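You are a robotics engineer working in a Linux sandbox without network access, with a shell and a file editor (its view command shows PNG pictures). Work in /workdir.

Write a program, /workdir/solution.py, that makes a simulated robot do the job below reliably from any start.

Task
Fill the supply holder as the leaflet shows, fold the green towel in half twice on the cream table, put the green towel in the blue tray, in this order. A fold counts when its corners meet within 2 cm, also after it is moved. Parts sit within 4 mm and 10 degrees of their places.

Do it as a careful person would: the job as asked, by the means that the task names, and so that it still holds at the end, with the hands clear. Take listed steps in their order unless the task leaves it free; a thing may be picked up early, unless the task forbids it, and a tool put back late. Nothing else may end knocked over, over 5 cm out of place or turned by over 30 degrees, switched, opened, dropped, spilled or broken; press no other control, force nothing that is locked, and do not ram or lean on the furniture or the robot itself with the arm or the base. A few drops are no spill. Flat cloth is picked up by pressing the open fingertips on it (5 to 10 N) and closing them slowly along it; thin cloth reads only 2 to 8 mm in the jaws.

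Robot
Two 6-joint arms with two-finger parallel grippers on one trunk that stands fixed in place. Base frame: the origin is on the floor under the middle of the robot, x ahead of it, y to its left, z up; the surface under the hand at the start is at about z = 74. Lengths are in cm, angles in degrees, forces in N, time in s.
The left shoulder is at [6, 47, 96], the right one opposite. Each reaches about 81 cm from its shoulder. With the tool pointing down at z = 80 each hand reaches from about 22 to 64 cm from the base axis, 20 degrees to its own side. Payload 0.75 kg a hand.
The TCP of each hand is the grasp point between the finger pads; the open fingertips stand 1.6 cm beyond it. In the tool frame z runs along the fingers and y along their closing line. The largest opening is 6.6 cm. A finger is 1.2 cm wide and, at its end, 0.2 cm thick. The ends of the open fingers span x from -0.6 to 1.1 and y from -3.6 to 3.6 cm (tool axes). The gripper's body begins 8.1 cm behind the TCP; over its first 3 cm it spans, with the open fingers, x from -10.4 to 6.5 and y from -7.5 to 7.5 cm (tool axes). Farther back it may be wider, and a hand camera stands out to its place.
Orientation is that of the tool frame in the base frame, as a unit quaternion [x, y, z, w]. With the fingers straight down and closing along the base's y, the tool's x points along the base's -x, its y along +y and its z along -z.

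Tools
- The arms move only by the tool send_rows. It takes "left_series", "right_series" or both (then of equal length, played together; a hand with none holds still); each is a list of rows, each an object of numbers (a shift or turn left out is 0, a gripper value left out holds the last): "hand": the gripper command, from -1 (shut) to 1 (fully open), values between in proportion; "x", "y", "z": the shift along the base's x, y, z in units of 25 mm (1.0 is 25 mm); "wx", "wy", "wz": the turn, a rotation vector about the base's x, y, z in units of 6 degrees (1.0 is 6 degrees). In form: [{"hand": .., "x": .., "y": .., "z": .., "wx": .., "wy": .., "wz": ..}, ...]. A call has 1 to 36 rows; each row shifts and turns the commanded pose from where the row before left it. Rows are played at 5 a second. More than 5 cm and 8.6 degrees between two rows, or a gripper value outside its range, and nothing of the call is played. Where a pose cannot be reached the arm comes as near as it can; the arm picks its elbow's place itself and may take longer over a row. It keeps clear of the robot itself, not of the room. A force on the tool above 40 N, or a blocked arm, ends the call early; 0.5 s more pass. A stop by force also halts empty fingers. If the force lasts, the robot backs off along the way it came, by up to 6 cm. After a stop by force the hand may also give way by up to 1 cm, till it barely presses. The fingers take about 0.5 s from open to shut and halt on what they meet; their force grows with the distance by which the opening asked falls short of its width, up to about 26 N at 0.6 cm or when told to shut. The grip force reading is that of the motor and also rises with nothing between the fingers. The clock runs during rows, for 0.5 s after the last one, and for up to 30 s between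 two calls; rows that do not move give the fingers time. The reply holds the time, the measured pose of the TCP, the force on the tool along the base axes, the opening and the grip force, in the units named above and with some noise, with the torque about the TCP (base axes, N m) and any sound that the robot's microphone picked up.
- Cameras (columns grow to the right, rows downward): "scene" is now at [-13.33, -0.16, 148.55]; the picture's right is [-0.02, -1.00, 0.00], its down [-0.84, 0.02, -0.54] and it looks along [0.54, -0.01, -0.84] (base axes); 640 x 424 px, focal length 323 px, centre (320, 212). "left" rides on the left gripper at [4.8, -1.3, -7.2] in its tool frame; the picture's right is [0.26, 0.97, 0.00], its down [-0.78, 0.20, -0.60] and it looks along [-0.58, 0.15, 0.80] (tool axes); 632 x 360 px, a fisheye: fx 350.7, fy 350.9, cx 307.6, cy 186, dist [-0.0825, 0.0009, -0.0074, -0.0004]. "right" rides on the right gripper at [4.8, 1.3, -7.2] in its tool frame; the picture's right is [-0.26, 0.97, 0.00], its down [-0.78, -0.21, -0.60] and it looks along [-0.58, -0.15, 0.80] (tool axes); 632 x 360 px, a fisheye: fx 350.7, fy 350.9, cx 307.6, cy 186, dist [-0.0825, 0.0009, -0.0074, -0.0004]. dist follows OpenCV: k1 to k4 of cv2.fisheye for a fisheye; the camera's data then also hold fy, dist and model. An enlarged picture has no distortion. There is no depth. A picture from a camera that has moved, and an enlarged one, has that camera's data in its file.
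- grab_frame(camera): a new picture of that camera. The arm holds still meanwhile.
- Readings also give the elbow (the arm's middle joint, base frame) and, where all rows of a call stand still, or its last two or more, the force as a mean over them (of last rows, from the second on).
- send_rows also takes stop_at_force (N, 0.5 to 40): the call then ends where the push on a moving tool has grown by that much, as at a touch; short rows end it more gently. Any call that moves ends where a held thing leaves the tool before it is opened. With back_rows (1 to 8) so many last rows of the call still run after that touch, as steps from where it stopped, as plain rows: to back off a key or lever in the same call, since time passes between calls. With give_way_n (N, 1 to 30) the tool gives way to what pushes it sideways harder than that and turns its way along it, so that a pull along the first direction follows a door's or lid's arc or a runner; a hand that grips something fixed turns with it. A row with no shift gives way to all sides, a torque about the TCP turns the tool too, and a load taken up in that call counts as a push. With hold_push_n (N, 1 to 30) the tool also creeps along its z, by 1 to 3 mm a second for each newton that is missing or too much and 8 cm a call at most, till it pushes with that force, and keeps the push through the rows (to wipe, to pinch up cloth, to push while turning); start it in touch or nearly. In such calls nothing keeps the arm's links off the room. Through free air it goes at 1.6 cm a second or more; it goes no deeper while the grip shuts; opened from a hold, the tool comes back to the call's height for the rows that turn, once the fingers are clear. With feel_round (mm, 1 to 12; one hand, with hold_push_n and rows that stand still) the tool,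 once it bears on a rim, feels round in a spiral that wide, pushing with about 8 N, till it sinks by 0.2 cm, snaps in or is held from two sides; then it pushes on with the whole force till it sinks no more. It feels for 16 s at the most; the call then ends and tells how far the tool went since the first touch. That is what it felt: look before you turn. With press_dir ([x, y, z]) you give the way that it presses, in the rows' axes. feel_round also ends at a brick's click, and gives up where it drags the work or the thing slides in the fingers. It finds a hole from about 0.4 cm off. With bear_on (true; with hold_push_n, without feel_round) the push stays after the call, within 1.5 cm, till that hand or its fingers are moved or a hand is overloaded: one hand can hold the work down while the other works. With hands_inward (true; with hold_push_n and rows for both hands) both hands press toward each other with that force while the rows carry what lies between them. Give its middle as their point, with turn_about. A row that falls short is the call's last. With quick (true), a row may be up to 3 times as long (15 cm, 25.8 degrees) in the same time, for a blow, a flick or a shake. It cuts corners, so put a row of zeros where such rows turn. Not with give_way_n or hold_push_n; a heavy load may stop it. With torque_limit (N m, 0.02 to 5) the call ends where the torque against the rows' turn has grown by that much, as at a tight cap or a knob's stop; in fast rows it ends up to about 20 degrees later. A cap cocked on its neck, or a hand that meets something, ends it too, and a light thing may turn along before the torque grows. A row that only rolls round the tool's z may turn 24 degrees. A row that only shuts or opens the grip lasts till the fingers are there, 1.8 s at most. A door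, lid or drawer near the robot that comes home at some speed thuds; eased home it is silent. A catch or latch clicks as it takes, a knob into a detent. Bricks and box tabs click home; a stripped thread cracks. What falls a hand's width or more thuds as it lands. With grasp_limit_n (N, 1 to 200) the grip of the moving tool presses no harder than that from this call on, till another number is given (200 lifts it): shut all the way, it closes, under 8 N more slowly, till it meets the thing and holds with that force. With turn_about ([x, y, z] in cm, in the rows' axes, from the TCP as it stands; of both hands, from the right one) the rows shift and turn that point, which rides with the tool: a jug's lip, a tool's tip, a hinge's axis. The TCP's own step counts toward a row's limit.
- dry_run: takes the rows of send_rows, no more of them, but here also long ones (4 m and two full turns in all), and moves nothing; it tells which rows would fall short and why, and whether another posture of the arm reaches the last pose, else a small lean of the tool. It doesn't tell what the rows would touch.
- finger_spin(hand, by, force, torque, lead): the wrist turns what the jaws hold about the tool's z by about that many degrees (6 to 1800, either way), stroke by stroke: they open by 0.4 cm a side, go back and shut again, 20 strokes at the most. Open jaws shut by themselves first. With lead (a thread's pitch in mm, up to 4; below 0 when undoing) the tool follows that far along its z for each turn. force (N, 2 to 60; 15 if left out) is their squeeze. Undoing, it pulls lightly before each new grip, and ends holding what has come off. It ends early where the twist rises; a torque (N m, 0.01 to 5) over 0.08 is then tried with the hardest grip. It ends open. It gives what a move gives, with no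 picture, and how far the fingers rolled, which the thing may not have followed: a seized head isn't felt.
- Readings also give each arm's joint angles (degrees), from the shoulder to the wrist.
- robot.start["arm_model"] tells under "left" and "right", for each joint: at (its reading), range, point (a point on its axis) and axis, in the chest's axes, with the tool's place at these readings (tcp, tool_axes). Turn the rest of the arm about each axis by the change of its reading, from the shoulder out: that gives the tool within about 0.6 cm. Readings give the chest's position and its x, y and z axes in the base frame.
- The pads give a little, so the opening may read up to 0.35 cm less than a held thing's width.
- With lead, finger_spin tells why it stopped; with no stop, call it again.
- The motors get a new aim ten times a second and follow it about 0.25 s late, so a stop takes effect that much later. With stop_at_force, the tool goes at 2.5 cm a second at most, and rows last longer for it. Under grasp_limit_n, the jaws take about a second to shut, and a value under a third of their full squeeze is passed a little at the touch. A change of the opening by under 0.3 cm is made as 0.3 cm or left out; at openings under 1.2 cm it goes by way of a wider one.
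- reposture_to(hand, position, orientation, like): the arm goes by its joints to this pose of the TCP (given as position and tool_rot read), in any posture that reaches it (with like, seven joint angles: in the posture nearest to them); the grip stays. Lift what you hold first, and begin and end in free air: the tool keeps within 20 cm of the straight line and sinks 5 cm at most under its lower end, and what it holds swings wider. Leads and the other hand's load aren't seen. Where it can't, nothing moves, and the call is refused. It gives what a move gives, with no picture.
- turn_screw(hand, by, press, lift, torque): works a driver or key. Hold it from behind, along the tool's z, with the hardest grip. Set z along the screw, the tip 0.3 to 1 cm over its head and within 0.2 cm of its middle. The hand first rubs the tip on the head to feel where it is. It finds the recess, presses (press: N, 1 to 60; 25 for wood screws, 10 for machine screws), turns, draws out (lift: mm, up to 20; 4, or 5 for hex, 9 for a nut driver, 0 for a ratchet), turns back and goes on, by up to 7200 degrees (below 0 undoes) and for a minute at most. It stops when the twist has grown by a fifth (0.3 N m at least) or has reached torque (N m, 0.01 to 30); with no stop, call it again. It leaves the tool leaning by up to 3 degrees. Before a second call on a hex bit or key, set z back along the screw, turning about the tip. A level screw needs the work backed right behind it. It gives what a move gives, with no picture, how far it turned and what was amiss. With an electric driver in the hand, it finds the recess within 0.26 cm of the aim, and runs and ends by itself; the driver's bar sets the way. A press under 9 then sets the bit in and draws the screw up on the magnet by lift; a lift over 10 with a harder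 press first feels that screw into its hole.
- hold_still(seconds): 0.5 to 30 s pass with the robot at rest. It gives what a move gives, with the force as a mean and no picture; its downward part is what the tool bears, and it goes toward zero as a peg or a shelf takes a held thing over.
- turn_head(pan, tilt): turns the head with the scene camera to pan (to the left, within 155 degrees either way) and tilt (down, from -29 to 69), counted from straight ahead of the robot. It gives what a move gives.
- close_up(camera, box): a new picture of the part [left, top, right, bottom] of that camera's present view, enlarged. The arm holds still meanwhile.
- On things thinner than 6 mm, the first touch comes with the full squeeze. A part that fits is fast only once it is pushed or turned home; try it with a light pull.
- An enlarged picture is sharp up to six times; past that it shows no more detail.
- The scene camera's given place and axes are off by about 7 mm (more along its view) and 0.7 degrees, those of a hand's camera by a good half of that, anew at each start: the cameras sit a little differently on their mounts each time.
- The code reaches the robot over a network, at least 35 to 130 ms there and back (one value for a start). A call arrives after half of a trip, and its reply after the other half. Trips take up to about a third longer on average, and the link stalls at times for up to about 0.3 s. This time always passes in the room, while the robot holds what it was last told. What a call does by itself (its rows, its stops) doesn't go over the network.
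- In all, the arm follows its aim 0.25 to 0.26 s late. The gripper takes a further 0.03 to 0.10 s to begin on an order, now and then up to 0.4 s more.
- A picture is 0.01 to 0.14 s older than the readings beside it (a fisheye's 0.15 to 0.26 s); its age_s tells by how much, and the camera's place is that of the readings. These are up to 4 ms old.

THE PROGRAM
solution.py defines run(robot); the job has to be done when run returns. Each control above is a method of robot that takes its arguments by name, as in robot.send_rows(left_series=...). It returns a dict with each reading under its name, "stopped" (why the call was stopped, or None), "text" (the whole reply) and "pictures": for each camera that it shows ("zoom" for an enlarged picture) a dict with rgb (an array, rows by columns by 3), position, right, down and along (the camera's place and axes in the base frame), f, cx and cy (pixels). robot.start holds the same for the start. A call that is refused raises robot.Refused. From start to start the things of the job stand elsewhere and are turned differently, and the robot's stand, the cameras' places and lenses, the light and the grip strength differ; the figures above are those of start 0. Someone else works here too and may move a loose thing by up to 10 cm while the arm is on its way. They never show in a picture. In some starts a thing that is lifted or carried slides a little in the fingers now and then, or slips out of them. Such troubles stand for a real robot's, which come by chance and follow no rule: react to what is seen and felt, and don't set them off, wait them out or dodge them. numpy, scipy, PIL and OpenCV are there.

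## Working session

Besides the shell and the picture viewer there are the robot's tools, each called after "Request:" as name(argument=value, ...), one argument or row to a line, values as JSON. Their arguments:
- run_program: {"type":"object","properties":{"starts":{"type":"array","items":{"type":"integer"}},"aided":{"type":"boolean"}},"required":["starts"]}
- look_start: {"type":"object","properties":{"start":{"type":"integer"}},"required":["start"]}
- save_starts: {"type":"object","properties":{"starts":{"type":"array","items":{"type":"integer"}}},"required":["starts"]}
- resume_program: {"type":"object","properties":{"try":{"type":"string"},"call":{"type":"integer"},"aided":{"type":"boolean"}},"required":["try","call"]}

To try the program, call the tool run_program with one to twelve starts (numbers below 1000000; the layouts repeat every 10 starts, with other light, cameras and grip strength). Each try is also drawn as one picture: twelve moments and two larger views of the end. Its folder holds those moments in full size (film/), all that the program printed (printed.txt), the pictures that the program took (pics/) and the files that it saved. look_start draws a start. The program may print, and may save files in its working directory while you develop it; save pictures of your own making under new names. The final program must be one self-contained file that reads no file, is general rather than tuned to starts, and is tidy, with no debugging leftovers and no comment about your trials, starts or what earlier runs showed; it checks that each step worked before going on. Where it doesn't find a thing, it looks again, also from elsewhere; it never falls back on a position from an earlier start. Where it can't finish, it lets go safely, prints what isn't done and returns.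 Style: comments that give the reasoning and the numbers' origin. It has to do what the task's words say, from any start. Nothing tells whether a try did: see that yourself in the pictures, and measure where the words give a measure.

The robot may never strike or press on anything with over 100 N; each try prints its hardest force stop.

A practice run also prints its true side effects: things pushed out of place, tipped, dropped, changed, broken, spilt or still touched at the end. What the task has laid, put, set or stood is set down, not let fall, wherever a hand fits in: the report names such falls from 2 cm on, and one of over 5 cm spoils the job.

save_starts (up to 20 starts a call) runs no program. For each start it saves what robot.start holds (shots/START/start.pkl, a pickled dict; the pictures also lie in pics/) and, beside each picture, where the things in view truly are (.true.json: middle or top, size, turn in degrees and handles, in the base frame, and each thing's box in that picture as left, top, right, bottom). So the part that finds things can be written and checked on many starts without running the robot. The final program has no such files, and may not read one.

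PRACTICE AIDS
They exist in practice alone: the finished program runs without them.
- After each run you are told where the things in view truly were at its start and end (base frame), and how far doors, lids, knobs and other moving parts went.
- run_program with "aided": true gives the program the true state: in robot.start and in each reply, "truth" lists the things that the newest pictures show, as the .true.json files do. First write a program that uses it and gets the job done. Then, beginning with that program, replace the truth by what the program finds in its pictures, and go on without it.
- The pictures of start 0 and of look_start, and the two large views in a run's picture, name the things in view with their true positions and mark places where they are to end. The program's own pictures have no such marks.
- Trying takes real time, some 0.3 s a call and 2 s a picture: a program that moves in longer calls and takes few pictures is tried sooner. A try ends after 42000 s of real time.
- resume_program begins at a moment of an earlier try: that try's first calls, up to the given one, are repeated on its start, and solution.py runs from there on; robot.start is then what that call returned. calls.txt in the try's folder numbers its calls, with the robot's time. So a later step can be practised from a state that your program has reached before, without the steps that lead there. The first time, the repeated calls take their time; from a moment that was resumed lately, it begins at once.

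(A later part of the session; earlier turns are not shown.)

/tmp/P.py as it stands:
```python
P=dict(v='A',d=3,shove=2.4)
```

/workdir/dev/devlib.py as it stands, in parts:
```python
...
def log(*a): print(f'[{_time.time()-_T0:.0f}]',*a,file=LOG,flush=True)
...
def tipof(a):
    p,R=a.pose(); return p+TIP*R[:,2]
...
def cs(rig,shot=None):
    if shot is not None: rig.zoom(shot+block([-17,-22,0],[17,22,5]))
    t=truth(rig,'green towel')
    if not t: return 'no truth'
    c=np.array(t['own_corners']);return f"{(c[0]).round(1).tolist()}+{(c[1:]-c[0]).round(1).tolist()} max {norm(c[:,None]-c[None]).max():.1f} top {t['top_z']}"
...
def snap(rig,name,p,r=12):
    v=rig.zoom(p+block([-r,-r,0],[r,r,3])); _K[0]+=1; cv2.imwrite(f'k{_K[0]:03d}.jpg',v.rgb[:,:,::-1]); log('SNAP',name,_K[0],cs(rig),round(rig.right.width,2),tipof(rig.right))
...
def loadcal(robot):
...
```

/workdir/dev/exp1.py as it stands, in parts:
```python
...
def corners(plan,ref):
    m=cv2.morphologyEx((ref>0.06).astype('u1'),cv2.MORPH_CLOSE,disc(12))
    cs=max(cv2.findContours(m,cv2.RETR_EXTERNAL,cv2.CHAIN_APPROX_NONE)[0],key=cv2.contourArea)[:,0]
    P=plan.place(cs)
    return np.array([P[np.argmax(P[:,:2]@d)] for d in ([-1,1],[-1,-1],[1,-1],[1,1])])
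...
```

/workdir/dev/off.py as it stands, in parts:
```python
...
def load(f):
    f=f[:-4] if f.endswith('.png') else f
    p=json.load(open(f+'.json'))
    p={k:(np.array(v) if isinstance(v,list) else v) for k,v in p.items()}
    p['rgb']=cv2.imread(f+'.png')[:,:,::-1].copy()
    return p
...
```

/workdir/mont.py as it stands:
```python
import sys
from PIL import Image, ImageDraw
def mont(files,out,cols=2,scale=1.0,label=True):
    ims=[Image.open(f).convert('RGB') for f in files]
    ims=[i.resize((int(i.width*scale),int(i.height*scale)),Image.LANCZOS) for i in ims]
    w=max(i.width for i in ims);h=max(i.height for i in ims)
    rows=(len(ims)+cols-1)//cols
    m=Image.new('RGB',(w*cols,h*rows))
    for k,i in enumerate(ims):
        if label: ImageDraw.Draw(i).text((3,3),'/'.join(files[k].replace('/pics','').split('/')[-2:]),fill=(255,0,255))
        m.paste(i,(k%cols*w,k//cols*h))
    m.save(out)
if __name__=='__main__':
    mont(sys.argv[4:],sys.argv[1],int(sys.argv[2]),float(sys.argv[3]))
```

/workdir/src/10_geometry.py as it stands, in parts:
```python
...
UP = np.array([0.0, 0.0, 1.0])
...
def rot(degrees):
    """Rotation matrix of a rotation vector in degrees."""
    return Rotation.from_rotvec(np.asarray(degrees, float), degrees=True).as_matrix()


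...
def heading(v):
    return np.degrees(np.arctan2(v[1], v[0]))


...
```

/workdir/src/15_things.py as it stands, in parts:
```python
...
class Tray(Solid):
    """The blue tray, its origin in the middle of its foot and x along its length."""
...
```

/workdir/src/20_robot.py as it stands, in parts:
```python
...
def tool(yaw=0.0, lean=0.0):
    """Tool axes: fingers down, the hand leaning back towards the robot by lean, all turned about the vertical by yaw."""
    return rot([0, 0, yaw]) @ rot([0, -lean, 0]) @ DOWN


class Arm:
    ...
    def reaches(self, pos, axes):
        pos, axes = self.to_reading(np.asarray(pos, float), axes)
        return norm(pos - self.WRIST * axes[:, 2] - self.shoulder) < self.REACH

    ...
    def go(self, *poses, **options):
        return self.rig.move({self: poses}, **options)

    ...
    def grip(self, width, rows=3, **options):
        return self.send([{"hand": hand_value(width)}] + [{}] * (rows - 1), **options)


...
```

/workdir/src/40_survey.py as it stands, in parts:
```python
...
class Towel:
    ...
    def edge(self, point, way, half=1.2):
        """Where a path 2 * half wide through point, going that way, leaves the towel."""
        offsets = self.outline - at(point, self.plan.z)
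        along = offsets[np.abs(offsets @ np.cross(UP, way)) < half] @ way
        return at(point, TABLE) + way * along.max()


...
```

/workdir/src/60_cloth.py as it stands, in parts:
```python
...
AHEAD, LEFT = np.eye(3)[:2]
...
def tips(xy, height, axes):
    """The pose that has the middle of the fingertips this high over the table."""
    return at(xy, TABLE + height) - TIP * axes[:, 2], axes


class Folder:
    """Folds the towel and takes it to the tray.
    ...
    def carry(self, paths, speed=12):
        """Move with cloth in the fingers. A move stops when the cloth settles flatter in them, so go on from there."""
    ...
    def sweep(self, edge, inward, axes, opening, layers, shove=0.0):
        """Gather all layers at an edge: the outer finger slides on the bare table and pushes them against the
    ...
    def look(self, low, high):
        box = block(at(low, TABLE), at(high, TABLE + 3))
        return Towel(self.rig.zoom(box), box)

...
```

```bash
cd /workdir && cat src/40_survey.py src/50_fill.py
```

```text
# ---------------------------------------------------------------- finding the things

WORK_AREA = ([15, -65], [100, 65])                # the table top as far as the arms reach, and some more
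OVERVIEW = [[22, 56, TABLE], [22, -50, TABLE], [90, 60, TABLE + 14], [90, -50, TABLE]]
HEAD_VIEWS = [(5, 50), (20, 46), (-10, 54)]       # pan and tilt; the first shows all of WORK_AREA


class Leaflet(Solid):
    """The leaflet as an obstacle: a sheet on its foot line, leaning back by at least 15 degrees."""

    def __init__(self, left, right):
        back = np.cross(unit(left - right), UP)
        super().__init__((left + right) / 2, np.column_stack([back, unit(left - right), UP]) @ rot([0, 15, 0]))
        self.half = norm(left - right) / 2

    def gap(self, points):
        return box_gap(points, [0, -self.half, -5], [20, self.half, 29])


def block(low, high):
    """The eight corners of a box."""
    return np.array(list(itertools.product(*zip(low, high))), float)


def rectangles(view, colour, z, size):
    """Patches of a colour that might be a level rectangle of this size (long, short), the likeliest first:
    the middle of each, and axes with x along its long side."""
    plan, found = Plan(*WORK_AREA, 0.3, z), []
    for contour in blobs(plan.draw(view, colour_map(view, colour)) > 0.4, close=2, least=0.4 * np.prod(size) / 0.09):
        middle, sides, angle = cv2.minAreaRect(contour)
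        misfit = norm(np.log(np.sort(sides)[::-1] * plan.cell / size)) + 1 - cv2.contourArea(contour) / np.prod(sides)
        yaw = angle + (90 if sides[1] > sides[0] else 0)
        found.append((misfit, at(plan.place(middle), TABLE), rot([0, 0, (yaw + 90) % 180 - 90])))
    return [f[1:] for f in sorted(found, key=lambda f: f[0]) if f[0] < 1.0]


def fit_in_scene(view, thing):
    """The thing moved to where a scene picture shows it, and the share of its edges found there.

    Its known size tells its distance, so its height over the table shows the camera's own error.
    """
    start = rough_shift(view, thing, 1.6)
    change, share = align(view, thing, [0.5, 0.5, 6, 2, 2, 1.5], (12, 8, 6, 4, 3, 2), start=start)
    return thing.moved(change, thing.pos), share


def find_holder(rig, overview):
    size = [Holder.WIDTH, Holder.DEPTH]
    for middle, _ in rectangles(overview, "wood", TABLE + 1, size)[:3]:
        view = rig.zoom(middle + block([-11, -15, 0], [11, 15, 4]))
        for middle, axes in rectangles(view, "wood", TABLE + 1, size)[:1]:
            ways = [axes @ rot([0, 0, turn]) for turn in (90, -90)]
            holder, share = max((fit_in_scene(view, Holder(middle - way[:, 0] * size[1] / 2, way)) for way in ways),
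                                key=lambda fit: fit[1])
            if share > 0.5:
                return holder
    return None


def find_tray(rig, overview):
    for middle, _ in rectangles(overview, "blue", TABLE + 2, 2 * Tray.HALF + 1)[:2]:
        view = rig.zoom(middle + block([-19, -16, 0], [19, 16, 4]))
        for middle, axes in rectangles(view, "blue", TABLE + 2, 2 * Tray.HALF + 1)[:1]:
            tray, share = fit_in_scene(view, Tray(middle, axes))
            if share > 0.4:
                return tray
    return None


def find_table_edge(rig, overview):
    """x of the table's near edge in front of the robot, or of as much of it as the robot's stand lets be seen."""
    plan = Plan([15, -22], [60, 22], 0.25, TABLE)
    top = cv2.morphologyEx((plan.draw(overview, colour_map(overview, "cream")) > 0.5).astype(np.uint8), cv2.MORPH_OPEN, disc(1))
    return plan.low[0] + plan.cell * np.percentile(top.argmax(1)[top.any(1)], 30) if top.any() else None


def read_panel(view, contour):
    """If the patch is the leaflet's drawing of the filled holder from above: which part is at which seat."""
    hull = cv2.convexHull(contour)
    corners = cv2.approxPolyDP(hull, 0.04 * cv2.arcLength(hull, True), True)[:, 0].astype(np.float32)
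    if len(corners) != 4 or cv2.contourArea(contour) < 0.85 * cv2.contourArea(hull):
        return None
    corners = corners[[np.argmax(corners @ way) for way in ([-1, 1], [1, 1], [1, -1], [-1, -1])]]
    half, depth = Holder.WIDTH / 2, Holder.DEPTH   # the drawing has the pockets at the bottom, the pegs at the top
    to_picture = cv2.getPerspectiveTransform(np.float32([[0, half], [0, -half], [depth, -half], [depth, half]]), corners)
    seats = Holder.PEGS + Holder.POCKETS
    match = np.zeros((len(PARTS), len(seats)))
    for (i, part), (j, seat) in itertools.product(enumerate(PARTS), enumerate(seats)):
        on_peg = j < len(Holder.PEGS)
        if on_peg == part.name.endswith("spool") and (on_peg or part.radius < seat[2]):
            circle = ring([*seat[:2], 0], 0.3 if part.top_radius < 1 else 0.72 * part.radius)[:, :2]
            uv = cv2.perspectiveTransform(circle[None].astype(np.float32), to_picture)[0]
            shade = sample(colour_map(view, part.colour), uv)
            if part.colour == "orange":   # the bottle's white shoulder is larger than its cap, and not like wood
                uv = cv2.perspectiveTransform(ring([*seat[:2], 0], 1.15)[None, :, :2].astype(np.float32), to_picture)[0]
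                shade = np.minimum(sample(colour_map(view, "white") + colour_map(view, "cream"), uv), 1)
            match[i, j] = shade.mean()
    chosen = linear_sum_assignment(-match)
    if np.sort(match[chosen])[1] < 0.4 or match[chosen].min() == 0:   # five clear ones also settle the sixth
        return None
    return {PARTS[i].name: seats[j] for i, j in zip(*chosen)}


def find_leaflet(rig, overview):
    """The seat of each part as the leaflet shows it, and the leaflet itself; None if it cannot be read."""
    def drawings(view, least):
        for contour in blobs(colour_map(view, "wood") > 0.3, close=1, least=least):
            shape = filled(cv2.convexHull(contour), view.rgb.shape)
            size = np.sqrt(shape.sum())
            around = cv2.dilate(shape, disc(0.15 * size + 1)) > cv2.dilate(shape, disc(0.05 * size))
            if colour_map(view, "white")[around].mean() > 0.4:
                yield contour

    found = list(drawings(overview, 60))
    if not found:
        return None
    view = rig.zoom(overview.on_plane(np.vstack(found), TABLE), margin=18)
    pixels = view.rgb.reshape(-1, 3)
    view.maps["table"] = np.median(pixels[pixels.min(1) > np.median(pixels.min(1))], axis=0) * CREAM / PAPER
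    for contour in drawings(view, 1000):
        seats = read_panel(view, contour)
        if seats:
            sheet = max(blobs(colour_map(view, "white") > 0.5, close=3),
                        key=lambda c: cv2.pointPolygonTest(c, contour.mean(0), True))
            ground = view.on_plane(sheet, TABLE)
            hull = ground[cv2.convexHull(ground[:, :2].astype(np.float32), returnPoints=False)[:, 0]]
            sides = list(zip(hull, np.roll(hull, -1, axis=0)))   # anticlockwise: the near ones run from left to right
            start, end = max(sides, key=lambda side: side[0][1] - side[1][1])
            way = unit(end - start)
            foot = (ground - start)[np.abs((ground - start) @ np.cross(UP, way)) < 2] @ way
            return seats, Leaflet(start + foot.min() * way, start + foot.max() * way)
    return None


class Towel:
    """The towel as a scene picture shows it from above: its green pattern, its outline, and the outline's
    corners (near left, near right, far right, far left)."""

    def __init__(self, view, rough):
        self.view, self.plan = view, Plan(rough.min(0) - 12, rough.max(0) + 12, 0.1, TABLE + 0.1)
        self.pattern = self.plan.draw(view, greenness(view.rgb))
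        checks = filled(blobs(self.pattern > 0.05, close=10)[0], self.plan.shape)
        # Its pale stripes reach up to 0.7 cm beyond the green checks, and are a tenth greener than the table.
        top = blur(self.plan.draw(view, view.rgb), 0.8) + 2
        tint = np.log(top[..., 1] / top[..., 0])
        bare = self.plan.draw(view, colour_map(view, "cream")) * (1 - cv2.dilate(checks, disc(9)))
        tint -= blur(tint * bare, 20) / (blur(bare, 20) + 1e-6)
        cloth = checks | (tint > 0.06) & (top.min(2) > 30) & cv2.dilate(checks, disc(7))
        self.outline = self.plan.place(blobs(cv2.morphologyEx(cloth, cv2.MORPH_OPEN, disc(1)), close=10)[0])
        self.middle = (self.outline.min(0) + self.outline.max(0)) / 2
        angle = cv2.minAreaRect(self.outline[:, :2].astype(np.float32))[2]
        self.axes = rot([0, 0, (angle + 45) % 90 - 45])
        ways = np.array([[-1, 1, 0], [-1, -1, 0], [1, -1, 0], [1, 1, 0]]) @ self.axes.T
        self.corners = self.outline[np.argmax(self.outline @ ways.T, axis=0)]

    def edge(self, point, way, half=1.2):
        """Where a path 2 * half wide through point, going that way, leaves the towel."""
        offsets = self.outline - at(point, self.plan.z)
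        along = offsets[np.abs(offsets @ np.cross(UP, way)) < half] @ way
        return at(point, TABLE) + way * along.max()


def find_towel(rig, overview):
    plan = Plan(*WORK_AREA, 0.3, TABLE)
    for contour in blobs(plan.draw(overview, colour_map(overview, "green")) > 0.4, close=4, least=100 / 0.09)[:1]:
        rough = plan.place(contour)
        return Towel(rig.zoom(block(rough.min(0) - [3, 3, 0], rough.max(0) + [3, 3, 2])), rough)
    return None


def look_for(rig, finder, what, overview=None):
    """Run a finder on a picture of the table; failing that, clear the view and try with the head turned."""
    found = finder(rig, overview or rig.zoom(OVERVIEW))
    for head in HEAD_VIEWS if found is None else ():
        rig.park()
        rig.aim_head(*head)
        found = finder(rig, rig.zoom(OVERVIEW))
        if found is not None:
            if head != HEAD_VIEWS[0]:
                rig.aim_head(*HEAD_VIEWS[0])
            break
    if found is None:
        raise Trouble(f"cannot find {what}")
    return found


def level_scene(rig, holder, tray, eye):
    """Correct the scene camera, along its view and about the forward axis, so that both things stand on the table."""
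    places = np.array([holder.world([Holder.DEPTH / 2, 0, 0]), tray.pos])
    along = unit(SCENE_PIVOT - eye)
    slopes = np.c_[np.radians(places[:, 1] - SCENE_PIVOT[1]), [along[2]] * 2]
    roll, shift = np.linalg.solve(slopes.T @ slopes + np.diag([0.1, 0.02]), slopes.T @ (TABLE - places[:, 2]))
    rig.scene_error = np.r_[roll, 0, 0, shift * along]
    return [thing.moved(rig.scene_error, SCENE_PIVOT).levelled() for thing in (holder, tray)]


def locate(view, part, feet, others=(), mask=None, lift=0.0):
    """The part standing at the best of these places, or None. lift is how far its height may be off."""
    part = part.posed(part.pos, np.eye(3))
    foot, score = best_foot(view, part, feet, mask)
    if score < 0.55:
        return None
    part = part.posed(foot, np.eye(3))
    pixels = view.focal[0] / norm(foot - view.pos)   # per cm
    reaches = [max(k * pixels, 2) for k in (0.4, 0.25, 0.15, 0.08, 0.05)]
    change, share = align(view, part, [0, 0, 0, 0.5, 0.5, lift], reaches, others=others, mask=mask)
    return part.moved(change, foot) if share > 0.35 else None


def area(middle, half, z, cell=0.5):
    """A list of places on a level grid round middle."""
    return Plan(middle[:2] - half, middle[:2] + half + cell, cell, z).points.reshape(-1, 3)

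# ---------------------------------------------------------------- filling the holder

PAD = np.array([0.12, 0.0, 0.7])   # the middle of the finger pads, tool axes
GRIP = 20                          # N: holds the parts against the push into their seats and spares the bottle


class Filler:
    """Puts the parts into the holder with the left hand."""

    def __init__(self, rig, holder, leaflet, seats):
        self.rig, self.arm, self.holder, self.leaflet, self.seats = rig, rig.left, holder, leaflet, seats
        self.parts = {}      # by name, where last seen
        self.seated = set()

    def seat(self, part):
        """Where the part's foot belongs."""
        return self.holder.world([*self.seats[part.name][:2], Holder.FLOOR])

    def others(self, part):
        return [p for name, p in self.parts.items() if name != part.name]

    def survey(self):
        view = self.rig.zoom(self.holder.pos + block([-26, -16, 0], [16, 24, 6]))
        feet = area(self.holder.pos, 28, TABLE)
        feet = feet[view.inside(view.project(feet))]
        for part in PARTS:
            if part.name not in self.seated:
                found = locate(view, part, feet)
                log(part.name,found and found.pos)
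                if found:
                    self.parts[part.name] = found

    @staticmethod
    def grip_height(part):
        """Of the pads over the part's foot: the fingertips have to stay above the rail when it is in a pocket."""
        return 1.9 if part.name.endswith("spool") else 2.7

    @staticmethod
    def opening(part):
        return min(2 * part.radius + 2.0, 6.5)

    def grasp_pose(self, part, foot, axes):
        return foot + UP * self.grip_height(part) - axes @ PAD, axes

    @staticmethod
    def clearance(pose, points, obstacles):
        return min(thing.distance(pose[0] + points @ pose[1].T).min() for thing in obstacles)

    def plans(self, part):
        """Tool axes for picking the part up and for setting it down, the roomiest pairs first.

        Both have the same lean, so that the part stays upright; a lean also gives reach.
        """
        obstacles, found = self.others(part) + [self.holder, self.leaflet], []
        front = heading(self.holder.axes[:, 0])
        for lean in (10, 15, 20, 25, 0):
            choices = []
            for foot, opening, yaws in ((part.pos, self.opening(part), range(-100, 101, 10)),
                                        (self.seat(part), 2 * part.radius + 0.9, range(-40, 41, 10))):
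                poses = {yaw: self.grasp_pose(part, foot, tool(front + yaw, lean)) for yaw in yaws}
                choices.append([(min(self.clearance(pose, hand_points(opening), obstacles), 1.0) - 0.004 * abs(yaw), pose[1])
                                for yaw, pose in poses.items() if self.arm.reaches(pose[0] + UP * 5, pose[1])])
            found += [(min(a, b) + 0.3 * (a + b) - 0.01 * abs(lean - 10), pick, place)
                      for (a, pick), (b, place) in itertools.product(*choices)]
        found.sort(key=lambda plan: -plan[0])
        log('plans',[(round(s,2),rotvec(a@DOWN.T).round(),rotvec(b@DOWN.T).round()) for s,a,b in found[:1]])
        return [plan[1:] for plan in found]

    def travel(self, pos, axes, held=None, opening=None):
        """Up, across and down, no higher than is needed to clear the things on the way by 1.5 cm."""
        now, now_axes = self.arm.pose()
        points, obstacles = hand_points(opening or self.arm.width), list(self.parts.values())
        if held:
            points = np.vstack([points, held.world(ring([0, 0, 0], held.radius, 1.0)[:, :3]), held.pos])
            obstacles = self.others(held)
        turn, shares = rotvec(axes @ now_axes.T), np.linspace(0, 1, int(norm(pos - now)) + 4)
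        way = np.vstack([at(now + t * (pos - now), 0) + points @ (rot(t * turn) @ now_axes).T for t in shares])
        height = min(now[2], pos[2])
        while min(thing.distance(way + UP * height).min() for thing in obstacles + [self.holder]) < 1.5:
            height += 0.5
        stopped = self.arm.go((at(now, max(height, now[2])), now_axes), (at(pos, max(height, pos[2])), axes), (pos, axes),
                              speed=17, opening=opening)
        log(' travel',round(height-TABLE,1),self.arm.pose()[0]-pos,stopped)
        self.check_grip(held)
        if norm(self.arm.pose()[0] - pos) > 2:   # the high corner of the way was just out of reach
            self.arm.go((pos, axes), speed=10)

    def check_grip(self, held):
        if held and abs(self.arm.width - 2 * held.radius) > 0.8:
            raise Setback(f"the {held.name} is not in the fingers")

    def sight_holder(self, view, others, span):
        """Learn the arm's error here from the holder's edges in a hand picture; returns the corrected picture."""
        mask = finger_mask(self.arm, view)
        start = rough_shift(view, self.holder, span, others, mask)
        spread = np.array([1.5, 1.5, 1.5, 0.5, 0.5, 0.4]) * span
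        change, share = align(view, self.holder, spread, (12, 8, 5, 3, 2, 2), view.tcp, start, others, mask)
        log(' holder',change,round(share,2),len(seen_edges(view,self.holder,others,mask)[0]))
        keep(view,[self.holder.moved(change,view.tcp)]+others[-1:],others[:-1],mask)
        if share < 0.4:
            return False
        self.arm.correct(-change)
        return True

    def sight_held(self, view, held):
        """The held part in tool axes, from a hand picture; None if it doesn't show where it should."""
        part = held.posed(view.tcp + view.tool @ held.pos, view.tool @ held.axes)
        mask = finger_mask(self.arm, view, 5)
        pivot = part.world([0, 0, self.grip_height(part)])
        change, share = align(view, part, [3, 3, 0, 0.3, 0.3, 0.3], (20, 14, 9, 6, 4, 3, 2), pivot, others=[self.holder], mask=mask)
        part = part.moved(change, pivot)
        log(' held',change,round(share,2),part.axes[:,2])
        return part.posed(view.tool.T @ (part.pos - view.tcp), view.tool.T @ part.axes)

    def in_room(self, held):
        tcp, axes = self.arm.pose()
        return held.posed(tcp + axes @ held.pos, axes @ held.axes)

    def hover(self, part):
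        """Get the open hand over the part, following it if it has been moved. Returns it as seen from there
        and the tool axes for picking it up and for setting it down."""
        for _ in range(3):
            pick, place = self.plans(part)[0]
            above = at(self.grasp_pose(part, part.pos, pick)[0], TABLE + part.height + 3.5)
            self.travel(above, pick, opening=self.opening(part))
            view = self.arm.look()
            mask = finger_mask(self.arm, view)
            seen = locate(view, part, area(part.pos, 11, TABLE), self.others(part) + [self.holder], mask, lift=0.4)
            log(' seen',seen and seen.pos-part.pos)
            keep(view,[seen or part],[],mask)
            if seen is None:
                break
            if norm(seen.pos - part.pos) < 1.5:
                return seen, pick, place
            part = self.parts[part.name] = seen.levelled()
        raise Setback(f"the {part.name} is no longer where it was")

    def pick(self, part):
        """Take the part up; returns it in tool axes, and the tool axes for setting it down."""
        arm = self.arm
        seen, pick, place = self.hover(part)
        pos, _ = self.grasp_pose(part, seen.pos, pick)
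        arm.go((at(pos, arm.pose()[0][2] - 1), pick), (pos + UP, pick), speed=10)
        arm.go((pos, pick), speed=5)
        miss = pos - arm.pose()[0]
        log(' at',miss)
        if norm(miss[:2]) > 0.2:
            arm.nudge(PAD, miss)
        tcp, axes = arm.pose()
        arm.grip(0, rows=5, grasp_limit_n=GRIP)
        log(' grip',arm.width,arm.pose()[0]-pos)
        held = seen.posed(axes.T @ (seen.pos - tcp) * [1, 0, 1], axes.T)
        self.check_grip(held)
        return held, place

    def sight(self, held):
        view = self.arm.look()
        held = self.sight_held(view, held)
        self.sight_holder(view, self.others(held) + [self.in_room(held)], 0.6)
        log(' foot',self.in_room(held).pos-self.seat(held),'true',tfoot(self.rig,held))
        return held

    def lower(self, held, rim):
        """Steer the part down into its seat in small steps, till it bears on something.

        The seats leave 0.17 cm of room a side. The arm is soft, so the push is gentle as long as the command
        is no more than 0.6 cm ahead of the part; on the rim, it then drops in as soon as it is steered right.
        """
        seat, ahead, stalls = self.seat(held), 0.0, 0
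        for _ in range(22):
            miss = self.in_room(held).pos - seat
            over, off = miss[2] - rim, norm(miss[:2])
            if over > 0.7:
                down = over - 0.4
            elif over > -0.3:
                down = 0.3 if off < 0.12 + 0.3 * max(over, 0) or over < 0.1 else 0.0
            else:
                down = np.clip(miss[2] + 0.2, 0.3, 0.6)
            down = min(down, max(0.6 - ahead, 0) if over < 0.15 else 9)
            stalls += ahead > 0.45
            log('   step',miss,round(down,2),round(ahead,2),self.arm.reading('force'))
            if miss[2] < 0.1 or stalls > (0 if miss[2] < 0.4 else 4):
                return
            self.arm.nudge(held.pos, -miss * (0.8 if off > 0.06 else 0), down)
            self.check_grip(held)
            sunk = miss[2] - (self.in_room(held).pos - seat)[2]
            ahead = max(ahead + down - sunk, 0) if over - sunk < 0.15 else 0.0

    def place(self, held, axes):
        arm, seat = self.arm, self.seat(held)
        rim = (Holder.PEG_TOP if held.name.endswith("spool") else Holder.RAIL_TOP) - Holder.FLOOR
        self.travel(seat + UP * (rim + 1.7) - axes @ held.pos, axes, held)
        held = self.sight(held)
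        for _ in range(5):
            part = self.in_room(held)
            if norm((part.pos - seat)[:2]) > 0.8 or part.axes[2, 2] < 0.997 or part.pos[2] < seat[2] + rim + 0.3:
                tcp, now = arm.pose()
                axes = rot(np.degrees(np.cross(part.axes[:, 2], UP))) @ now
                pos = seat + UP * (rim + 1.0) - axes @ held.pos
                arm.go((at(tcp, pos[2] + 0.8), now), (pos + 0.8 * UP, axes), (pos, axes), speed=6)
                held = self.sight(held)
            self.lower(held, rim)
            held = self.sight(held)
            if self.in_room(held).pos[2] < seat[2] + 0.4:
                break
            log(' RETRY')
        arm.grip(2 * held.radius + 0.9, rows=3)
        tcp, now = arm.pose()
        arm.go((tcp + UP * (held.height - self.grip_height(held) + 2.5), now), speed=10)
        self.parts[held.name] = held.posed(seat, np.eye(3))
        self.seated.add(held.name)

    def fill(self):
        for part in PARTS:
            log('==',part.name)
            for _ in range(3):
                try:
                    self.place(*self.pick(self.parts[part.name]))
                    break
                except Setback as setback:
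                    log('SETBACK',setback)
                    tcp, axes = self.arm.pose()
                    self.arm.go((at(tcp, max(tcp[2], TABLE + 13)), axes), opening=6.5)
                    self.rig.park()
                    self.survey()
```

```bash
cd /workdir && cat dev/devlib.py dev/exp25.py dev/exp26.py dev/exp18.py dev/mk.sh build.sh dev/cs.sh dev/lib.py
```

```text
# ---- dev helpers
import pickle as _pickle
LOG=open('log.txt','w')
np.set_printoptions(precision=2,suppress=True,linewidth=200)
import time as _time
_T0=_time.time()
def log(*a): print(f'[{_time.time()-_T0:.0f}]',*a,file=LOG,flush=True)
def truth(rig,name):
    for t in rig.state.get('truth',[]):
        if t['name']==name: return t
def st(arm):
    p,R=arm.pose()
    return f"{arm.side} t={arm.rig.state['t']} p={p} w={rotvec(R@DOWN.T)} F={arm.reading('force')} width={arm.width} gf={arm.reading('gripper_force')}"
def fold_err(rig):
    t=truth(rig,'green towel');c=np.array(t['own_corners']);return f"L {c[3]-c[0]} R {c[2]-c[1]} open {t['lies_open']} top {t['top_z']}"
def tipof(a):
    p,R=a.pose(); return p+TIP*R[:,2]
_K=[0]
def keep(view,things,others=(),mask=None):
    im=view.rgb.copy()
    if mask is not None: im[mask>0]=im[mask>0]//2+np.uint8([40,0,0])
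    for t in things:
        for a in seen_edges(view,t,others,mask)[1]: cv2.circle(im,(int(a[0]*16),int(a[1]*16)),11,(0,255,255),-1,cv2.LINE_AA,4)
    _K[0]+=1; cv2.imwrite(f'k{_K[0]:03d}.jpg',im[:,:,::-1])
def tpart(rig,name):
    t=next((t for t in rig.state.get('truth',[]) if all(w in t['name'] for w in name.split())),None)
    return t and (t['centre'],t['tilt'])
def tfoot(rig,part):
    t=next((t for t in rig.state.get('truth',[]) if all(w in t['name'] for w in part.name.split())),None)
    return t and (np.array(t['centre'])-[0,0,part.height/2+74.8],t['tilt'])

def cs(rig,shot=None):
    if shot is not None: rig.zoom(shot+block([-17,-22,0],[17,22,5]))
    t=truth(rig,'green towel')
    if not t: return 'no truth'
    c=np.array(t['own_corners']);return f"{(c[0]).round(1).tolist()}+{(c[1:]-c[0]).round(1).tolist()} max {norm(c[:,None]-c[None]).max():.1f} top {t['top_z']}"
def keept(t):
    im=t.plan.draw(t.view,t.view.rgb)[90:-90,90:-90].copy()
    for a in t.plan.index(t.outline[::3])-90: im[int(np.clip(a[1],0,im.shape[0]-1)),int(np.clip(a[0],0,im.shape[1]-1))]=(255,0,0)
    _K[0]+=1; cv2.imwrite(f'k{_K[0]:03d}.jpg',np.rot90(im.transpose(1,0,2),2)[:,:,::-1])
def startup(robot):
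    rig=Rig(robot)
    for a in (rig.left,rig.right): find_mount(a,a.view(robot.start['pictures'][a.side]))
    rig.park(); rig.aim_head(*HEAD_VIEWS[0]); o=rig.zoom(OVERVIEW)
    holder,tray=level_scene(rig,look_for(rig,find_holder,'holder',o),look_for(rig,find_tray,'tray',o),o.pos)
    o=o.moved(rig.scene_error,SCENE_PIVOT)
    return rig,o,holder,tray,look_for(rig,find_table_edge,'edge',o),look_for(rig,find_towel,'towel',o)

def snap(rig,name,p,r=12):
    v=rig.zoom(p+block([-r,-r,0],[r,r,3])); _K[0]+=1; cv2.imwrite(f'k{_K[0]:03d}.jpg',v.rgb[:,:,::-1]); log('SNAP',name,_K[0],cs(rig),round(rig.right.width,2),tipof(rig.right))
def savecal(rig,**k):
    _pickle.dump(dict(k,arms=[{n:getattr(a,n,None) for n in ('sightings','weights','mount','model')} for a in (rig.left,rig.right)],err=rig.scene_error,frame={n:(v if n!='rgb' else None) for n,v in rig.frame.__dict__.items()}),open('cal.pkl','wb'))
def loadcal(robot):
    import base64
    c=_pickle.loads(base64.b64decode(CAL)); st0=dict(robot.start); st0['arm_model']={s:d['model'] for s,d in zip(('left','right'),c['arms'])}
    class R: start=st0
    rig=Rig(R); rig.robot=robot
    for a,d in zip((rig.left,rig.right),c['arms']): a.__dict__.update(d)
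    rig.scene_error=c['err']; rig.frame=View.__new__(View); rig.frame.__dict__.update(c['frame'])
    return rig,c
def run(robot):
    rig,o,holder,tray,edge,towel=startup(robot); log(edge,tray.pos,heading(tray.axes[:,0]),towel.corners[:,:2].ravel(),cs(rig))
    A=rig.left; A.go((at(towel.middle+[-10,12,0],90),DOWN),speed=20); sight_towel(A,towel)
    try:
        F=Folder(rig,edge); F.calibrate(towel)
        F.first_fold(towel); savecal(rig,edge=edge,tray=(tray.pos,tray.axes)); end=F.second_fold(); F.transfer(end,tray)
    except Trouble as e: log('TROUBLE',e)
def run(robot):
    rig,c=loadcal(robot); F=Folder(rig,c['edge']); tray=Tray(*c['tray']); arm=rig.right
    pack=F.look((F.near-6,-26),(F.near+20,6)); log('FOLD2',cs(rig))
    ahead,left=pack.axes.T[:2]; way=tray.axes[:,0]; side=tray.axes[:,1]
    def pose(xy,z,yaw,lean=0,base=0):
        return F.reachable(arm,xy,z,rot([0,-lean,0])@tool(yaw+base))
    def leave():
        tcp,axes=arm.pose()
        arm.go((tcp-4*axes[:,2]+3*UP,axes),(tcp-6*axes[:,2]+12*UP,axes),speed=15)
        arm.go(([25,-50,105],tool(P.get('yaw',90))),speed=17); snap(rig,'END',tray.pos)
    if P['v'] in 'AB':
        fl=180*(P['v']=='B'); d=P['d']
        end=pack.edge(pack.corners[0]+d*AHEAD,LEFT); start=end-5.8*LEFT
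        if fl: arm.go(([36,-22,95],tool(90)),pose(end-4*LEFT,12,180),speed=17)
        F.sweep(end,-LEFT,pose(end,0,fl)[1],6.5,P.get('layers',5),P.get('shove',0)); snap(rig,'swept',start)
        sg=-1 if fl else 1
        lay=[(12,22,15),(11.5,17,20),(7,11.5,30),(2.5,7,35),(-2.3,P.get('z',3.5),P.get('lean',40))]
        lay=[pose(tray.pos+x*way-sg*(6.8-d)*side,z,90,l) for x,z,l in lay]
        F.carry({arm:[pose(start,7,fl),pose(start-5*LEFT,22,fl)]}); snap(rig,'hang',tipof(arm)-10*UP)
        F.carry({arm:[pose((start+lay[0][0])/2,24,45+fl/2,10)]+lay[:2]}); F.carry({arm:lay[2:]}); snap(rig,'laid',tray.pos)
        arm.grip(6.0,rows=3); leave()
        if P.get('pat'):
            c0=np.array(truth(rig,'green towel')['own_corners'][0])
            for dx,dy in ((3.8,2.5),(3.8,7)):
                p=c0+dx*way+sg*dy*side
                arm.go(pose(p,8,90),pose(p,3,90),speed=17,opening=0.5); arm.go(pose(p,0.9,90),speed=5); log(tipof(arm),arm.reading('force'))
                arm.go(pose(p,6,90),speed=12); snap(rig,'pat',tray.pos)
            leave()
        return
    end=pack.edge(pack.corners[1]+6.7*ahead,-left); start=end+5.3*left
    F.sweep(end,left,pose(start,0,heading(ahead))[1],6.0,5); log('swept',cs(rig))
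    if P['v']=='C':
        lay=[(-22,22,0),(-21,18.5,0),(-12,15,0),(-4,10,-5),(2,6,-10),(6.5,3.5,-12)]
        lay=[pose(tray.pos+x*way,z,-90,l) for x,z,l in lay]
        F.carry({arm:[pose(start,7,0),pose(start,23,0),pose((start+lay[0][0])/2,23,-45)]+lay[:2]}); snap(rig,'hang',tipof(arm)-10*UP)
        F.carry({arm:lay[2:4]}); snap(rig,'wipe',tipof(arm)-8*UP-5*AHEAD)
        F.carry({arm:lay[4:]}); snap(rig,'laid',tray.pos)
        arm.grip(3.0,rows=3); arm.go(pose(tray.pos+8*way,4.5,-90,-10),speed=8); P['yaw']=-90; leave()
    if P['v']=='D':
        def lp(xy,z,l): return F.reachable(arm,xy,z,rot([l,0,0])@DOWN)
        x=(start[0]+tray.pos[0])/2
        F.carry({arm:[lp(start-2*LEFT,7,5),lp((x,-24),9,20),lp((x,tray.pos[1]-2),7,30)]}); snap(rig,'over',tipof(arm)+6*LEFT)
        F.carry({arm:[lp((x,tray.pos[1]-7),4.5,30)]}); snap(rig,'laid',tray.pos)
        arm.grip(3.0,rows=3); P['yaw']=0; leave()
def run(robot):
    rig=Rig(robot); rig.park(); rig.aim_head(*HEAD_VIEWS[0]); o=rig.zoom(OVERVIEW)
    holder,tray=level_scene(rig,look_for(rig,find_holder,'holder',o),look_for(rig,find_tray,'tray',o),o.pos)
    o=o.moved(rig.scene_error,SCENE_PIVOT)
    seats,leaflet=look_for(rig,find_leaflet,'leaflet',o); edge=look_for(rig,find_table_edge,'edge',o); towel=look_for(rig,find_towel,'towel',o)
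    log(rig.scene_error,holder.pos,tray.pos,leaflet.pos,leaflet.half,edge,towel.middle)
    F=Filler(rig,holder,leaflet,seats); F.survey(); A=rig.left
    A.go((at(towel.middle+[-10,12,0],90),DOWN),speed=20); sight_towel(A,towel)
    p=holder.world([0,0,12]); A.go((p,tool(0,10)))
    F.sight_holder(A.look(),list(F.parts.values()),1.4)
    F.fill()
    rig.park(); rig.zoom(holder.pos+block([-2,-12,0],[14,12,8]))
    for part in PARTS: log(part.name,tfoot(rig,part))
#!/bin/bash
# mk.sh cal exp 'python overriding P'
cd /workdir; echo "$3" > /tmp/P.py; CAL=$1 ./build.sh $2 /tmp/P.py
#!/bin/bash
# [CAL=file.pkl] build.sh [extra dev files...]: concatenates the sources into solution.py
cd /workdir
if [ $# -gt 0 ]; then cat src/[1-8]*.py dev/devlib.py "$@" > solution.py; else cat src/*.py > solution.py; fi
if [ -n "$CAL" ]; then echo "CAL='$(base64 -w0 $CAL)'" >> solution.py; fi
python3 -c "import ast;ast.parse(open('solution.py').read())"
#!/bin/bash
# cloth summary: cs.sh NNN [pattern]
for d in /workdir/runs/$1_*; do echo "== $(basename $d)"; grep -E "${2:-FOLD|END|laid|shut|TROUB|dragged}" $d/log.txt | sed 's/array(//g; s/])/]/g; s/  */ /g' | cut -c1-${3:-200}; done
import sys,glob,pickle,json,time
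sys.path.insert(0,'/workdir/dev')
from off import load,save
for _f in sorted(glob.glob('/workdir/src/[1-8]*.py')): exec(compile(open(_f).read(),_f,'exec'))
np.set_printoptions(precision=2,suppress=True,linewidth=200)
def mkview(d):
    v=View.__new__(View); v.__dict__.update(d); v.maps={}; return v
def grid(ims,cols,f='/workdir/pics/a.png',scale=1):
    h=max(i.shape[0] for i in ims);w=max(i.shape[1] for i in ims)
    ims=[np.dstack([i]*3) if i.ndim==2 else i for i in ims]
    ims=[cv2.copyMakeBorder(i.astype('u1'),0,h-i.shape[0],0,w-i.shape[1],0) for i in ims]
    ims+=[ims[0]*0]*(-len(ims)%cols)
    m=np.vstack([np.hstack(ims[i:i+cols]) for i in range(0,len(ims),cols)])
    save(f,cv2.resize(m,None,fx=scale,fy=scale,interpolation=cv2.INTER_AREA))
def dots(im,uv,col=(0,255,255),r=0.7):
    for a in np.asarray(uv).reshape(-1,2):
        if np.all(np.abs(a)<5000): cv2.circle(im,(int(a[0]*16),int(a[1]*16)),int(r*16),col,-1,cv2.LINE_AA,4)
    return im
CC=dict(cream=(120,110,60),white=(255,255,255),wood=(200,90,200),green=(0,255,0),blue=(0,80,255),red=(255,0,0),yellow=(255,255,0),orange=(255,140,0))
def classes(v): return sum(colour_map(v,k)[...,None]*np.array(c) for k,c in CC.items()).clip(0,255)
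```

```bash
cd /workdir && ./dev/cs.sh 047 "FOLD|END|laid|shut|hanging|TROUB" 170; ls runs/047_start103; python3 mont.py pics/a.png 4 0.6 runs/047_start10[3-6]/k005.jpg runs/047_start10[3-6]/k006.jpg; python3 - <<'E'
import json
print(json.load(open('/workdir/shots/0/pics/000_scene.true.json')) if 0 else '')
import glob
f=glob.glob('/workdir/shots/0/**/*scene*.true.json',recursive=True)[0]
d=json.load(open(f))
for t in (d if isinstance(d,list) else d.get('things',d)):
    if 'towel' in str(t): print(t)
E
```

```text
== 047_start103
[175] shut [([46.06, 15.43, 74.59], 0.48, [ -0.55, -1.69, -85.32]), ([ 48.51, -17.3 , 74.53], 0.43, [ 0.11, -1.28, 94.59])]
[254] FOLD1 L [ 0.6 -1.5 0. ] R [ 0.8 -1.3 -0.1] open 0.52 top 75.8 [31.5, 20.3, 74.1]+[[0.5, -40.1, 0.1], [1.3, -41.4, 0.0], [0.6, -1.5, 0.0]] max 41.4 top 75.8
[295] shut [([ 41.28, -15.75, 74.87], 0.65, [ 8.2 , -25.82, -2.03])]
[372] FOLD2 [30.9, 0.9, 74.3]+[[-1.0, -1.5, 0.1], [0.2, -1.2, 0.9], [0.7, -1.3, -0.2]] max 1.8 top 76.8
[428] shut [([36.32, -5.15, 74.61], 0.7, [-5.02, -1.71, 5.11])]
[453] SNAP hanging 4 [33.9, -8.7, 94.3]+[[-0.4, 0.2, 2.0], [-1.8, -4.2, 4.9], [-0.3, -1.4, 0.8]] max 6.7 top 99.3 0.53 [ 36.94 -11.39 94.55]
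[496] SNAP laid 5 [38.3, -37.2, 75.5]+[[-1.1, -0.8, 1.1], [0.1, -2.0, 6.4], [1.2, 0.5, -0.9]] max 7.8 top 81.9 0.5 [ 41.37 -34.56 77.85]
[515] SNAP END 6 [35.3, -38.5, 74.5]+[[0.8, -1.9, 0.2], [0.6, -1.3, 1.7], [2.7, -1.9, 0.0]] max 3.3 top 76.9 6.0 [ 25.37 -49.47 103.9 ]
== 047_start104
[158] shut [([46.43, 14.33, 74.44], 0.21, [ -0.61, -0.97, -85.23]), ([ 48.94, -18.25, 74.47], 0.21, [ 0.35, -0.41, 94.59])]
[236] FOLD1 L [ 0.4 -1.5 0. ] R [ 0.3 -1.4 -0.2] open 0.53 top 75.8 [33.1, 21.7, 74.1]+[[-0.1, -40.1, 0.2], [0.2, -41.5, 0.0], [0.4, -1.5, 0.0]] max 41.5 top 75.8
[283] shut [([ 40.58, -16.13, 74.87], 0.42, [ 6.96, -30.98, -2.97])]
[367] FOLD2 [29.8, 0.3, 74.2]+[[0.6, 0.3, 0.8], [0.4, -1.2, 0.6], [1.0, -0.5, -0.1]] max 1.5 top 77.8
[423] shut [([33.45, -6.37, 74.61], 0.46, [-5.51, -0.88, 1.45])]
[449] SNAP hanging 4 [31.4, -9.2, 94.8]+[[0.3, -0.7, 0.4], [-0.8, -3.2, 2.9], [1.4, -0.9, -1.7]] max 5.6 top 98.2 0.42 [ 34.15 -12.42 94.46]
[513] SNAP laid 5 [38.8, -38.2, 76.6]+[[-0.2, 1.0, 1.1], [0.1, -0.7, 4.2], [2.0, 1.4, -0.4]] max 5.4 top 81.3 0.42 [ 40.63 -35.73 78.17]
[535] SNAP END 6 [35.6, -39.2, 74.5]+[[-0.5, 1.5, 0.0], [1.1, 0.8, 1.1], [1.8, -0.4, 0.0]] max 3.0 top 78.6 6.03 [ 25.26 -49.54 103.73]
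== 047_start105
[163] shut [([49.75, 17.18, 73.66], 0.24, [ 0.05, -1.39, -87.93]), ([ 51.57, -15.15, 74.5 ], 0.2, [ 0.59, -1.75, 92.09])]
[256] FOLD1 L [ 4.2 -0.4 0. ] R [ 0.4 0.1 -0.1] open 0.52 top 76.6 [34.2, 20.0, 74.1]+[[-0.9, -40.0, 0.1], [-0.5, -39.9, 0.0], [4.2, -0.4, 0.0]] max 40.0 top 76.6
[306] shut [([ 40. , -15.72, 74.8 ], 1.02, [ 6.25, -25.49, -4.62])]
[393] FOLD2 [32.2, -0.9, 74.1]+[[0.4, 0.6, 0.3], [0.1, -0.8, 0.3], [3.8, 0.3, 0.0]] max 3.9 top 76.6
[451] shut [([36.57, -5.48, 74.57], 0.76, [-5.01, -1.83, 7.43])]
[483] SNAP hanging 4 [33.6, -8.8, 96.3]+[[-0.9, -1.3, 3.8], [-2.2, -3.5, 1.2], [2.3, -1.8, -0.8]] max 5.6 top 100.5 0.65 [ 36.73 -10.33 95.97]
[540] SNAP laid 5 [38.6, -38.4, 77.5]+[[-1.6, -0.8, 3.0], [2.1, -1.9, 3.2], [2.3, 2.0, 0.1]] max 5.6 top 81.5 0.58 [ 40.23 -34.29 78.25]
[560] SNAP END 6 [35.7, -38.9, 74.5]+[[-0.5, -0.5, 0.2], [1.2, -1.3, 0.1], [0.6, 2.9, 0.0]] max 4.2 top 77.0 6.01 [ 25.25 -49.43 103.75]
== 047_start106
[164] shut [([42.57, 18.39, 74.37], 0.22, [ 0.09, -1.28, -90.74]), ([ 41.8 , -14.74, 74.29], 0.22, [-0.1 , -1.4 , 89.18])]
[245] FOLD1 L [ 0.6 -1.5 -0.1] R [ 0.5 -1.2 -0.1] open 0.53 top 75.9 [34.9, 21.0, 74.2]+[[-0.1, -40.2, 0.0], [0.4, -41.4, -0.1], [0.6, -1.5, -0.1]] max 41.4 top 75.9
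[286] shut [([ 41.34, -15.57, 74.78], 0.31, [ 8.57, -32.29, -2.83])]
[367] FOLD2 [33.4, 1.0, 74.3]+[[0.0, 0.0, 0.1], [0.2, -0.6, 0.8], [0.8, -1.3, -0.2]] max 1.6 top 76.1
[422] shut [([36.09, -4.71, 74.54], 0.37, [-3.9 , -1.73, 2.41])]
[449] SNAP hanging 4 [34.6, -7.3, 96.3]+[[-0.3, -0.3, 2.0], [-0.6, -1.3, 2.8], [0.1, -1.6, 0.4]] max 3.1 top 99.4 0.35 [36.11 -9.58 95.82]
[505] SNAP laid 5 [32.8, -37.4, 76.6]+[[-0.3, -1.3, 1.9], [-0.4, -1.3, 3.4], [1.4, -0.7, 1.0]] max 3.7 top 81.2 0.33 [ 34.03 -35.02 77.9 ]
[525] SNAP END 6 [31.1, -39.3, 74.5]+[[-0.9, 0.4, 0.0], [-0.7, 0.8, 0.2], [2.4, -0.4, 0.0]] max 3.4 top 77.0 6.05 [ 25.07 -49.5 103.56]
cal.pkl
calls.txt
film
film.png
k001.jpg
k002.jpg
k003.jpg
k004.jpg
k005.jpg
k006.jpg
log.txt
pics
printed.txt
solution.py

{'name': 'green towel', 'centre': [42.1, 2.2, 74.1], 'corners': [[29.5, -18.2, 74.1], [57.2, -16.9, 74.1], [53.8, 23.1, 74.1], [26.1, 21.8, 74.1]], 'top_z': 74.2, 'own_corners': [[26.1, 21.8, 74.1], [29.5, -18.2, 74.1], [57.2, -16.9, 74.1], [53.8, 23.1, 74.1]], 'lies_open': 1.0, 'box': [230, 148, 385, 241]}
{'name': 'towel tray', 'top': [45.0, -33.0, 74.4], 'size': [19.4, 25.4], 'yaw': -90.0}
```

View /workdir/pics/a.png

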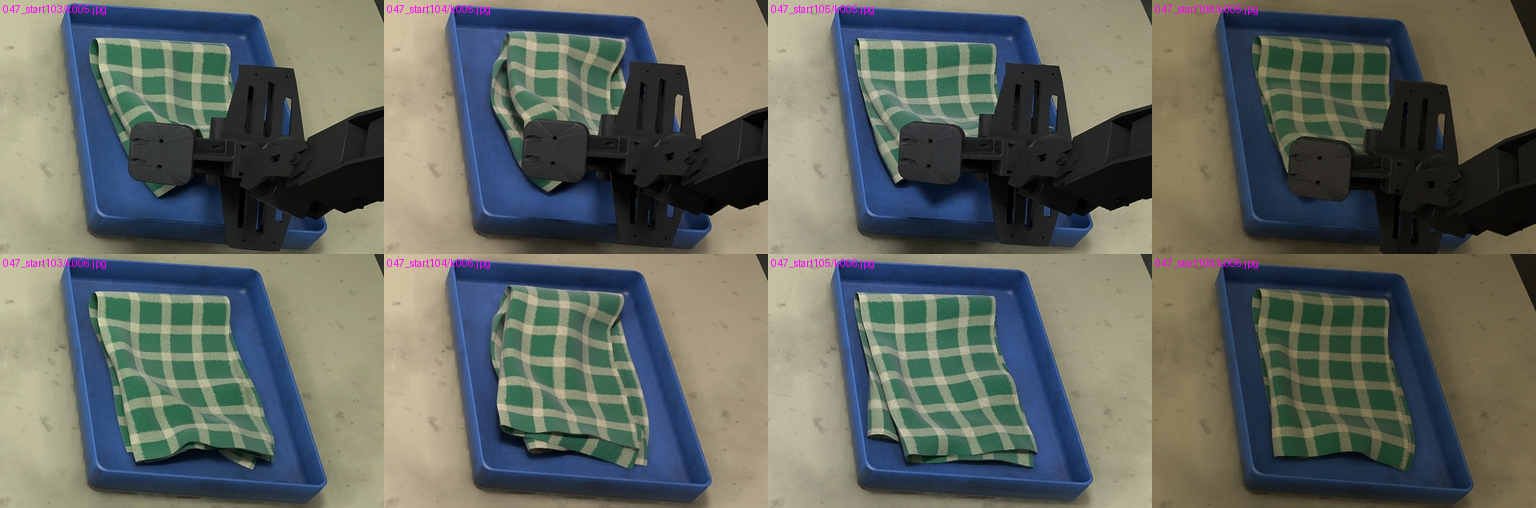

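```bash
cd /workdir && cat > dev/exp28.py <<'E'
def run(robot):
    rig,c=loadcal(robot); F=Folder(rig,c['edge']); tray=Tray(*c['tray']); arm=rig.right
    pack=F.look((F.near-6,-26),(F.near+20,6)); log('FOLD2',cs(rig))
    ahead,left=pack.axes.T[:2]; way=tray.axes[:,0]; side=tray.axes[:,1]
    s=P['s']; w=P['w']
    end=pack.edge(pack.corners[3]-s*left-5*ahead,ahead); start=end-(w-0.7)*ahead
    back=next((b for b in range(0,40,3) if arm.reaches(*tips(end,5,rot([0,8,0])@tool(90,b)))),40); log('back',back,end)
    F.sweep(end,-ahead,tool(heading(ahead)+90,back),w,P.get('layers',5),P.get('shove',0)); snap(rig,'swept',start)
    def pose(xy,z,yaw,lean=0): return tips(xy,z,rot([lean,0,0])@tool(yaw,back))
    x=10-s+P.get('dx',0)
    lay=[pose(tray.pos+x*way+y*side,z,heading(way),l) for y,z,l in P.get('lay',[(15,13,0),(3,10,15),(-2,6,20),(-5.5,2.5,20)])]
    F.carry({arm:[pose(start,7,90),pose(start,15,90)]}); snap(rig,'hang',tipof(arm)-6*UP)
    F.carry({arm:[pose((start+lay[0][0])/2,15,45)]+lay[:2]}); snap(rig,'wipe',tipof(arm)-6*UP+4*LEFT)
    F.carry({arm:lay[2:]}); snap(rig,'laid',tray.pos)
    arm.grip(P.get('open',3.5),rows=3)
    tcp,axes=arm.pose()
    arm.go((tcp-2*axes[:,2]+3*UP,axes),(tcp-4*axes[:,2]+12*UP,axes),speed=12)
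    arm.go(([25,-50,105],tool(0)),speed=17); snap(rig,'END',tray.pos)
E
dev/mk.sh runs/038_start101/cal.pkl dev/exp28.py "P=dict(s=9,w=6)"
```

```text
(no output)
```

Request:
resume_program(
  try="038_start101",
  call=52,
  aided=true,
)

```text
start 101: the program ran to its end; ended at 118 s after 19 calls; force stops 0; side effects: none; picture: runs/048_start101/film.png
truly, at the start (base frame, cm): green wire spool middle [42.2, 47.9, 75.5], turned -106.0 degrees; red wire spool middle [43.5, 39.5, 75.5], turned 169.0 degrees; black wire spool middle [41.1, 29.8, 75.5], turned 156.0 degrees; glue bottle middle [32.7, 34.9, 77.9], turned -107.0 degrees; blue fuse jar middle [29.2, 43.0, 76.1], turned 176.0 degrees; yellow grease pot middle [32.2, 53.2, 75.6], turned 138.0 degrees; green towel middle [50.4, 0.6, 74.1], its own corners [[35.0, 20.6, 74.1], [37.2, -19.4, 74.1], [64.9, -19.0, 74.1], [62.7, 21.1, 74.1]], 100% lying open; cream table top [60.0, 1.5, 74.0], turned -90.0 degrees; towel tray top [45.0, -33.0, 74.4], turned -90.0 degrees; leaflet middle [76.0, 32.2, 87.3], turned -95.0 degrees; blue tray middle [45.0, -33.0, 75.7], turned -90.0 degrees
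truly, at the end (base frame, cm): green wire spool middle [42.2, 47.9, 75.5], turned -106.0 degrees; red wire spool middle [43.5, 39.5, 75.5], turned 169.0 degrees; black wire spool middle [41.1, 29.8, 75.5], turned 156.0 degrees; glue bottle middle [32.7, 34.9, 77.9], turned -107.0 degrees; blue fuse jar middle [29.2, 43.0, 76.1], turned 176.0 degrees; yellow grease pot middle [32.2, 53.2, 75.6], turned 138.0 degrees; green towel middle [45.4, -35.0, 75.1], its own corners [[55.4, -28.6, 74.5], [54.0, -28.1, 74.8], [54.5, -29.1, 75.0], [51.7, -25.4, 74.5]], 28% lying open; cream table top [60.0, 1.5, 74.0], turned -90.0 degrees; towel tray top [45.2, -33.8, 74.4], turned -88.0 degrees; blue tray middle [45.2, -33.8, 75.7], turned -88.0 degrees
```

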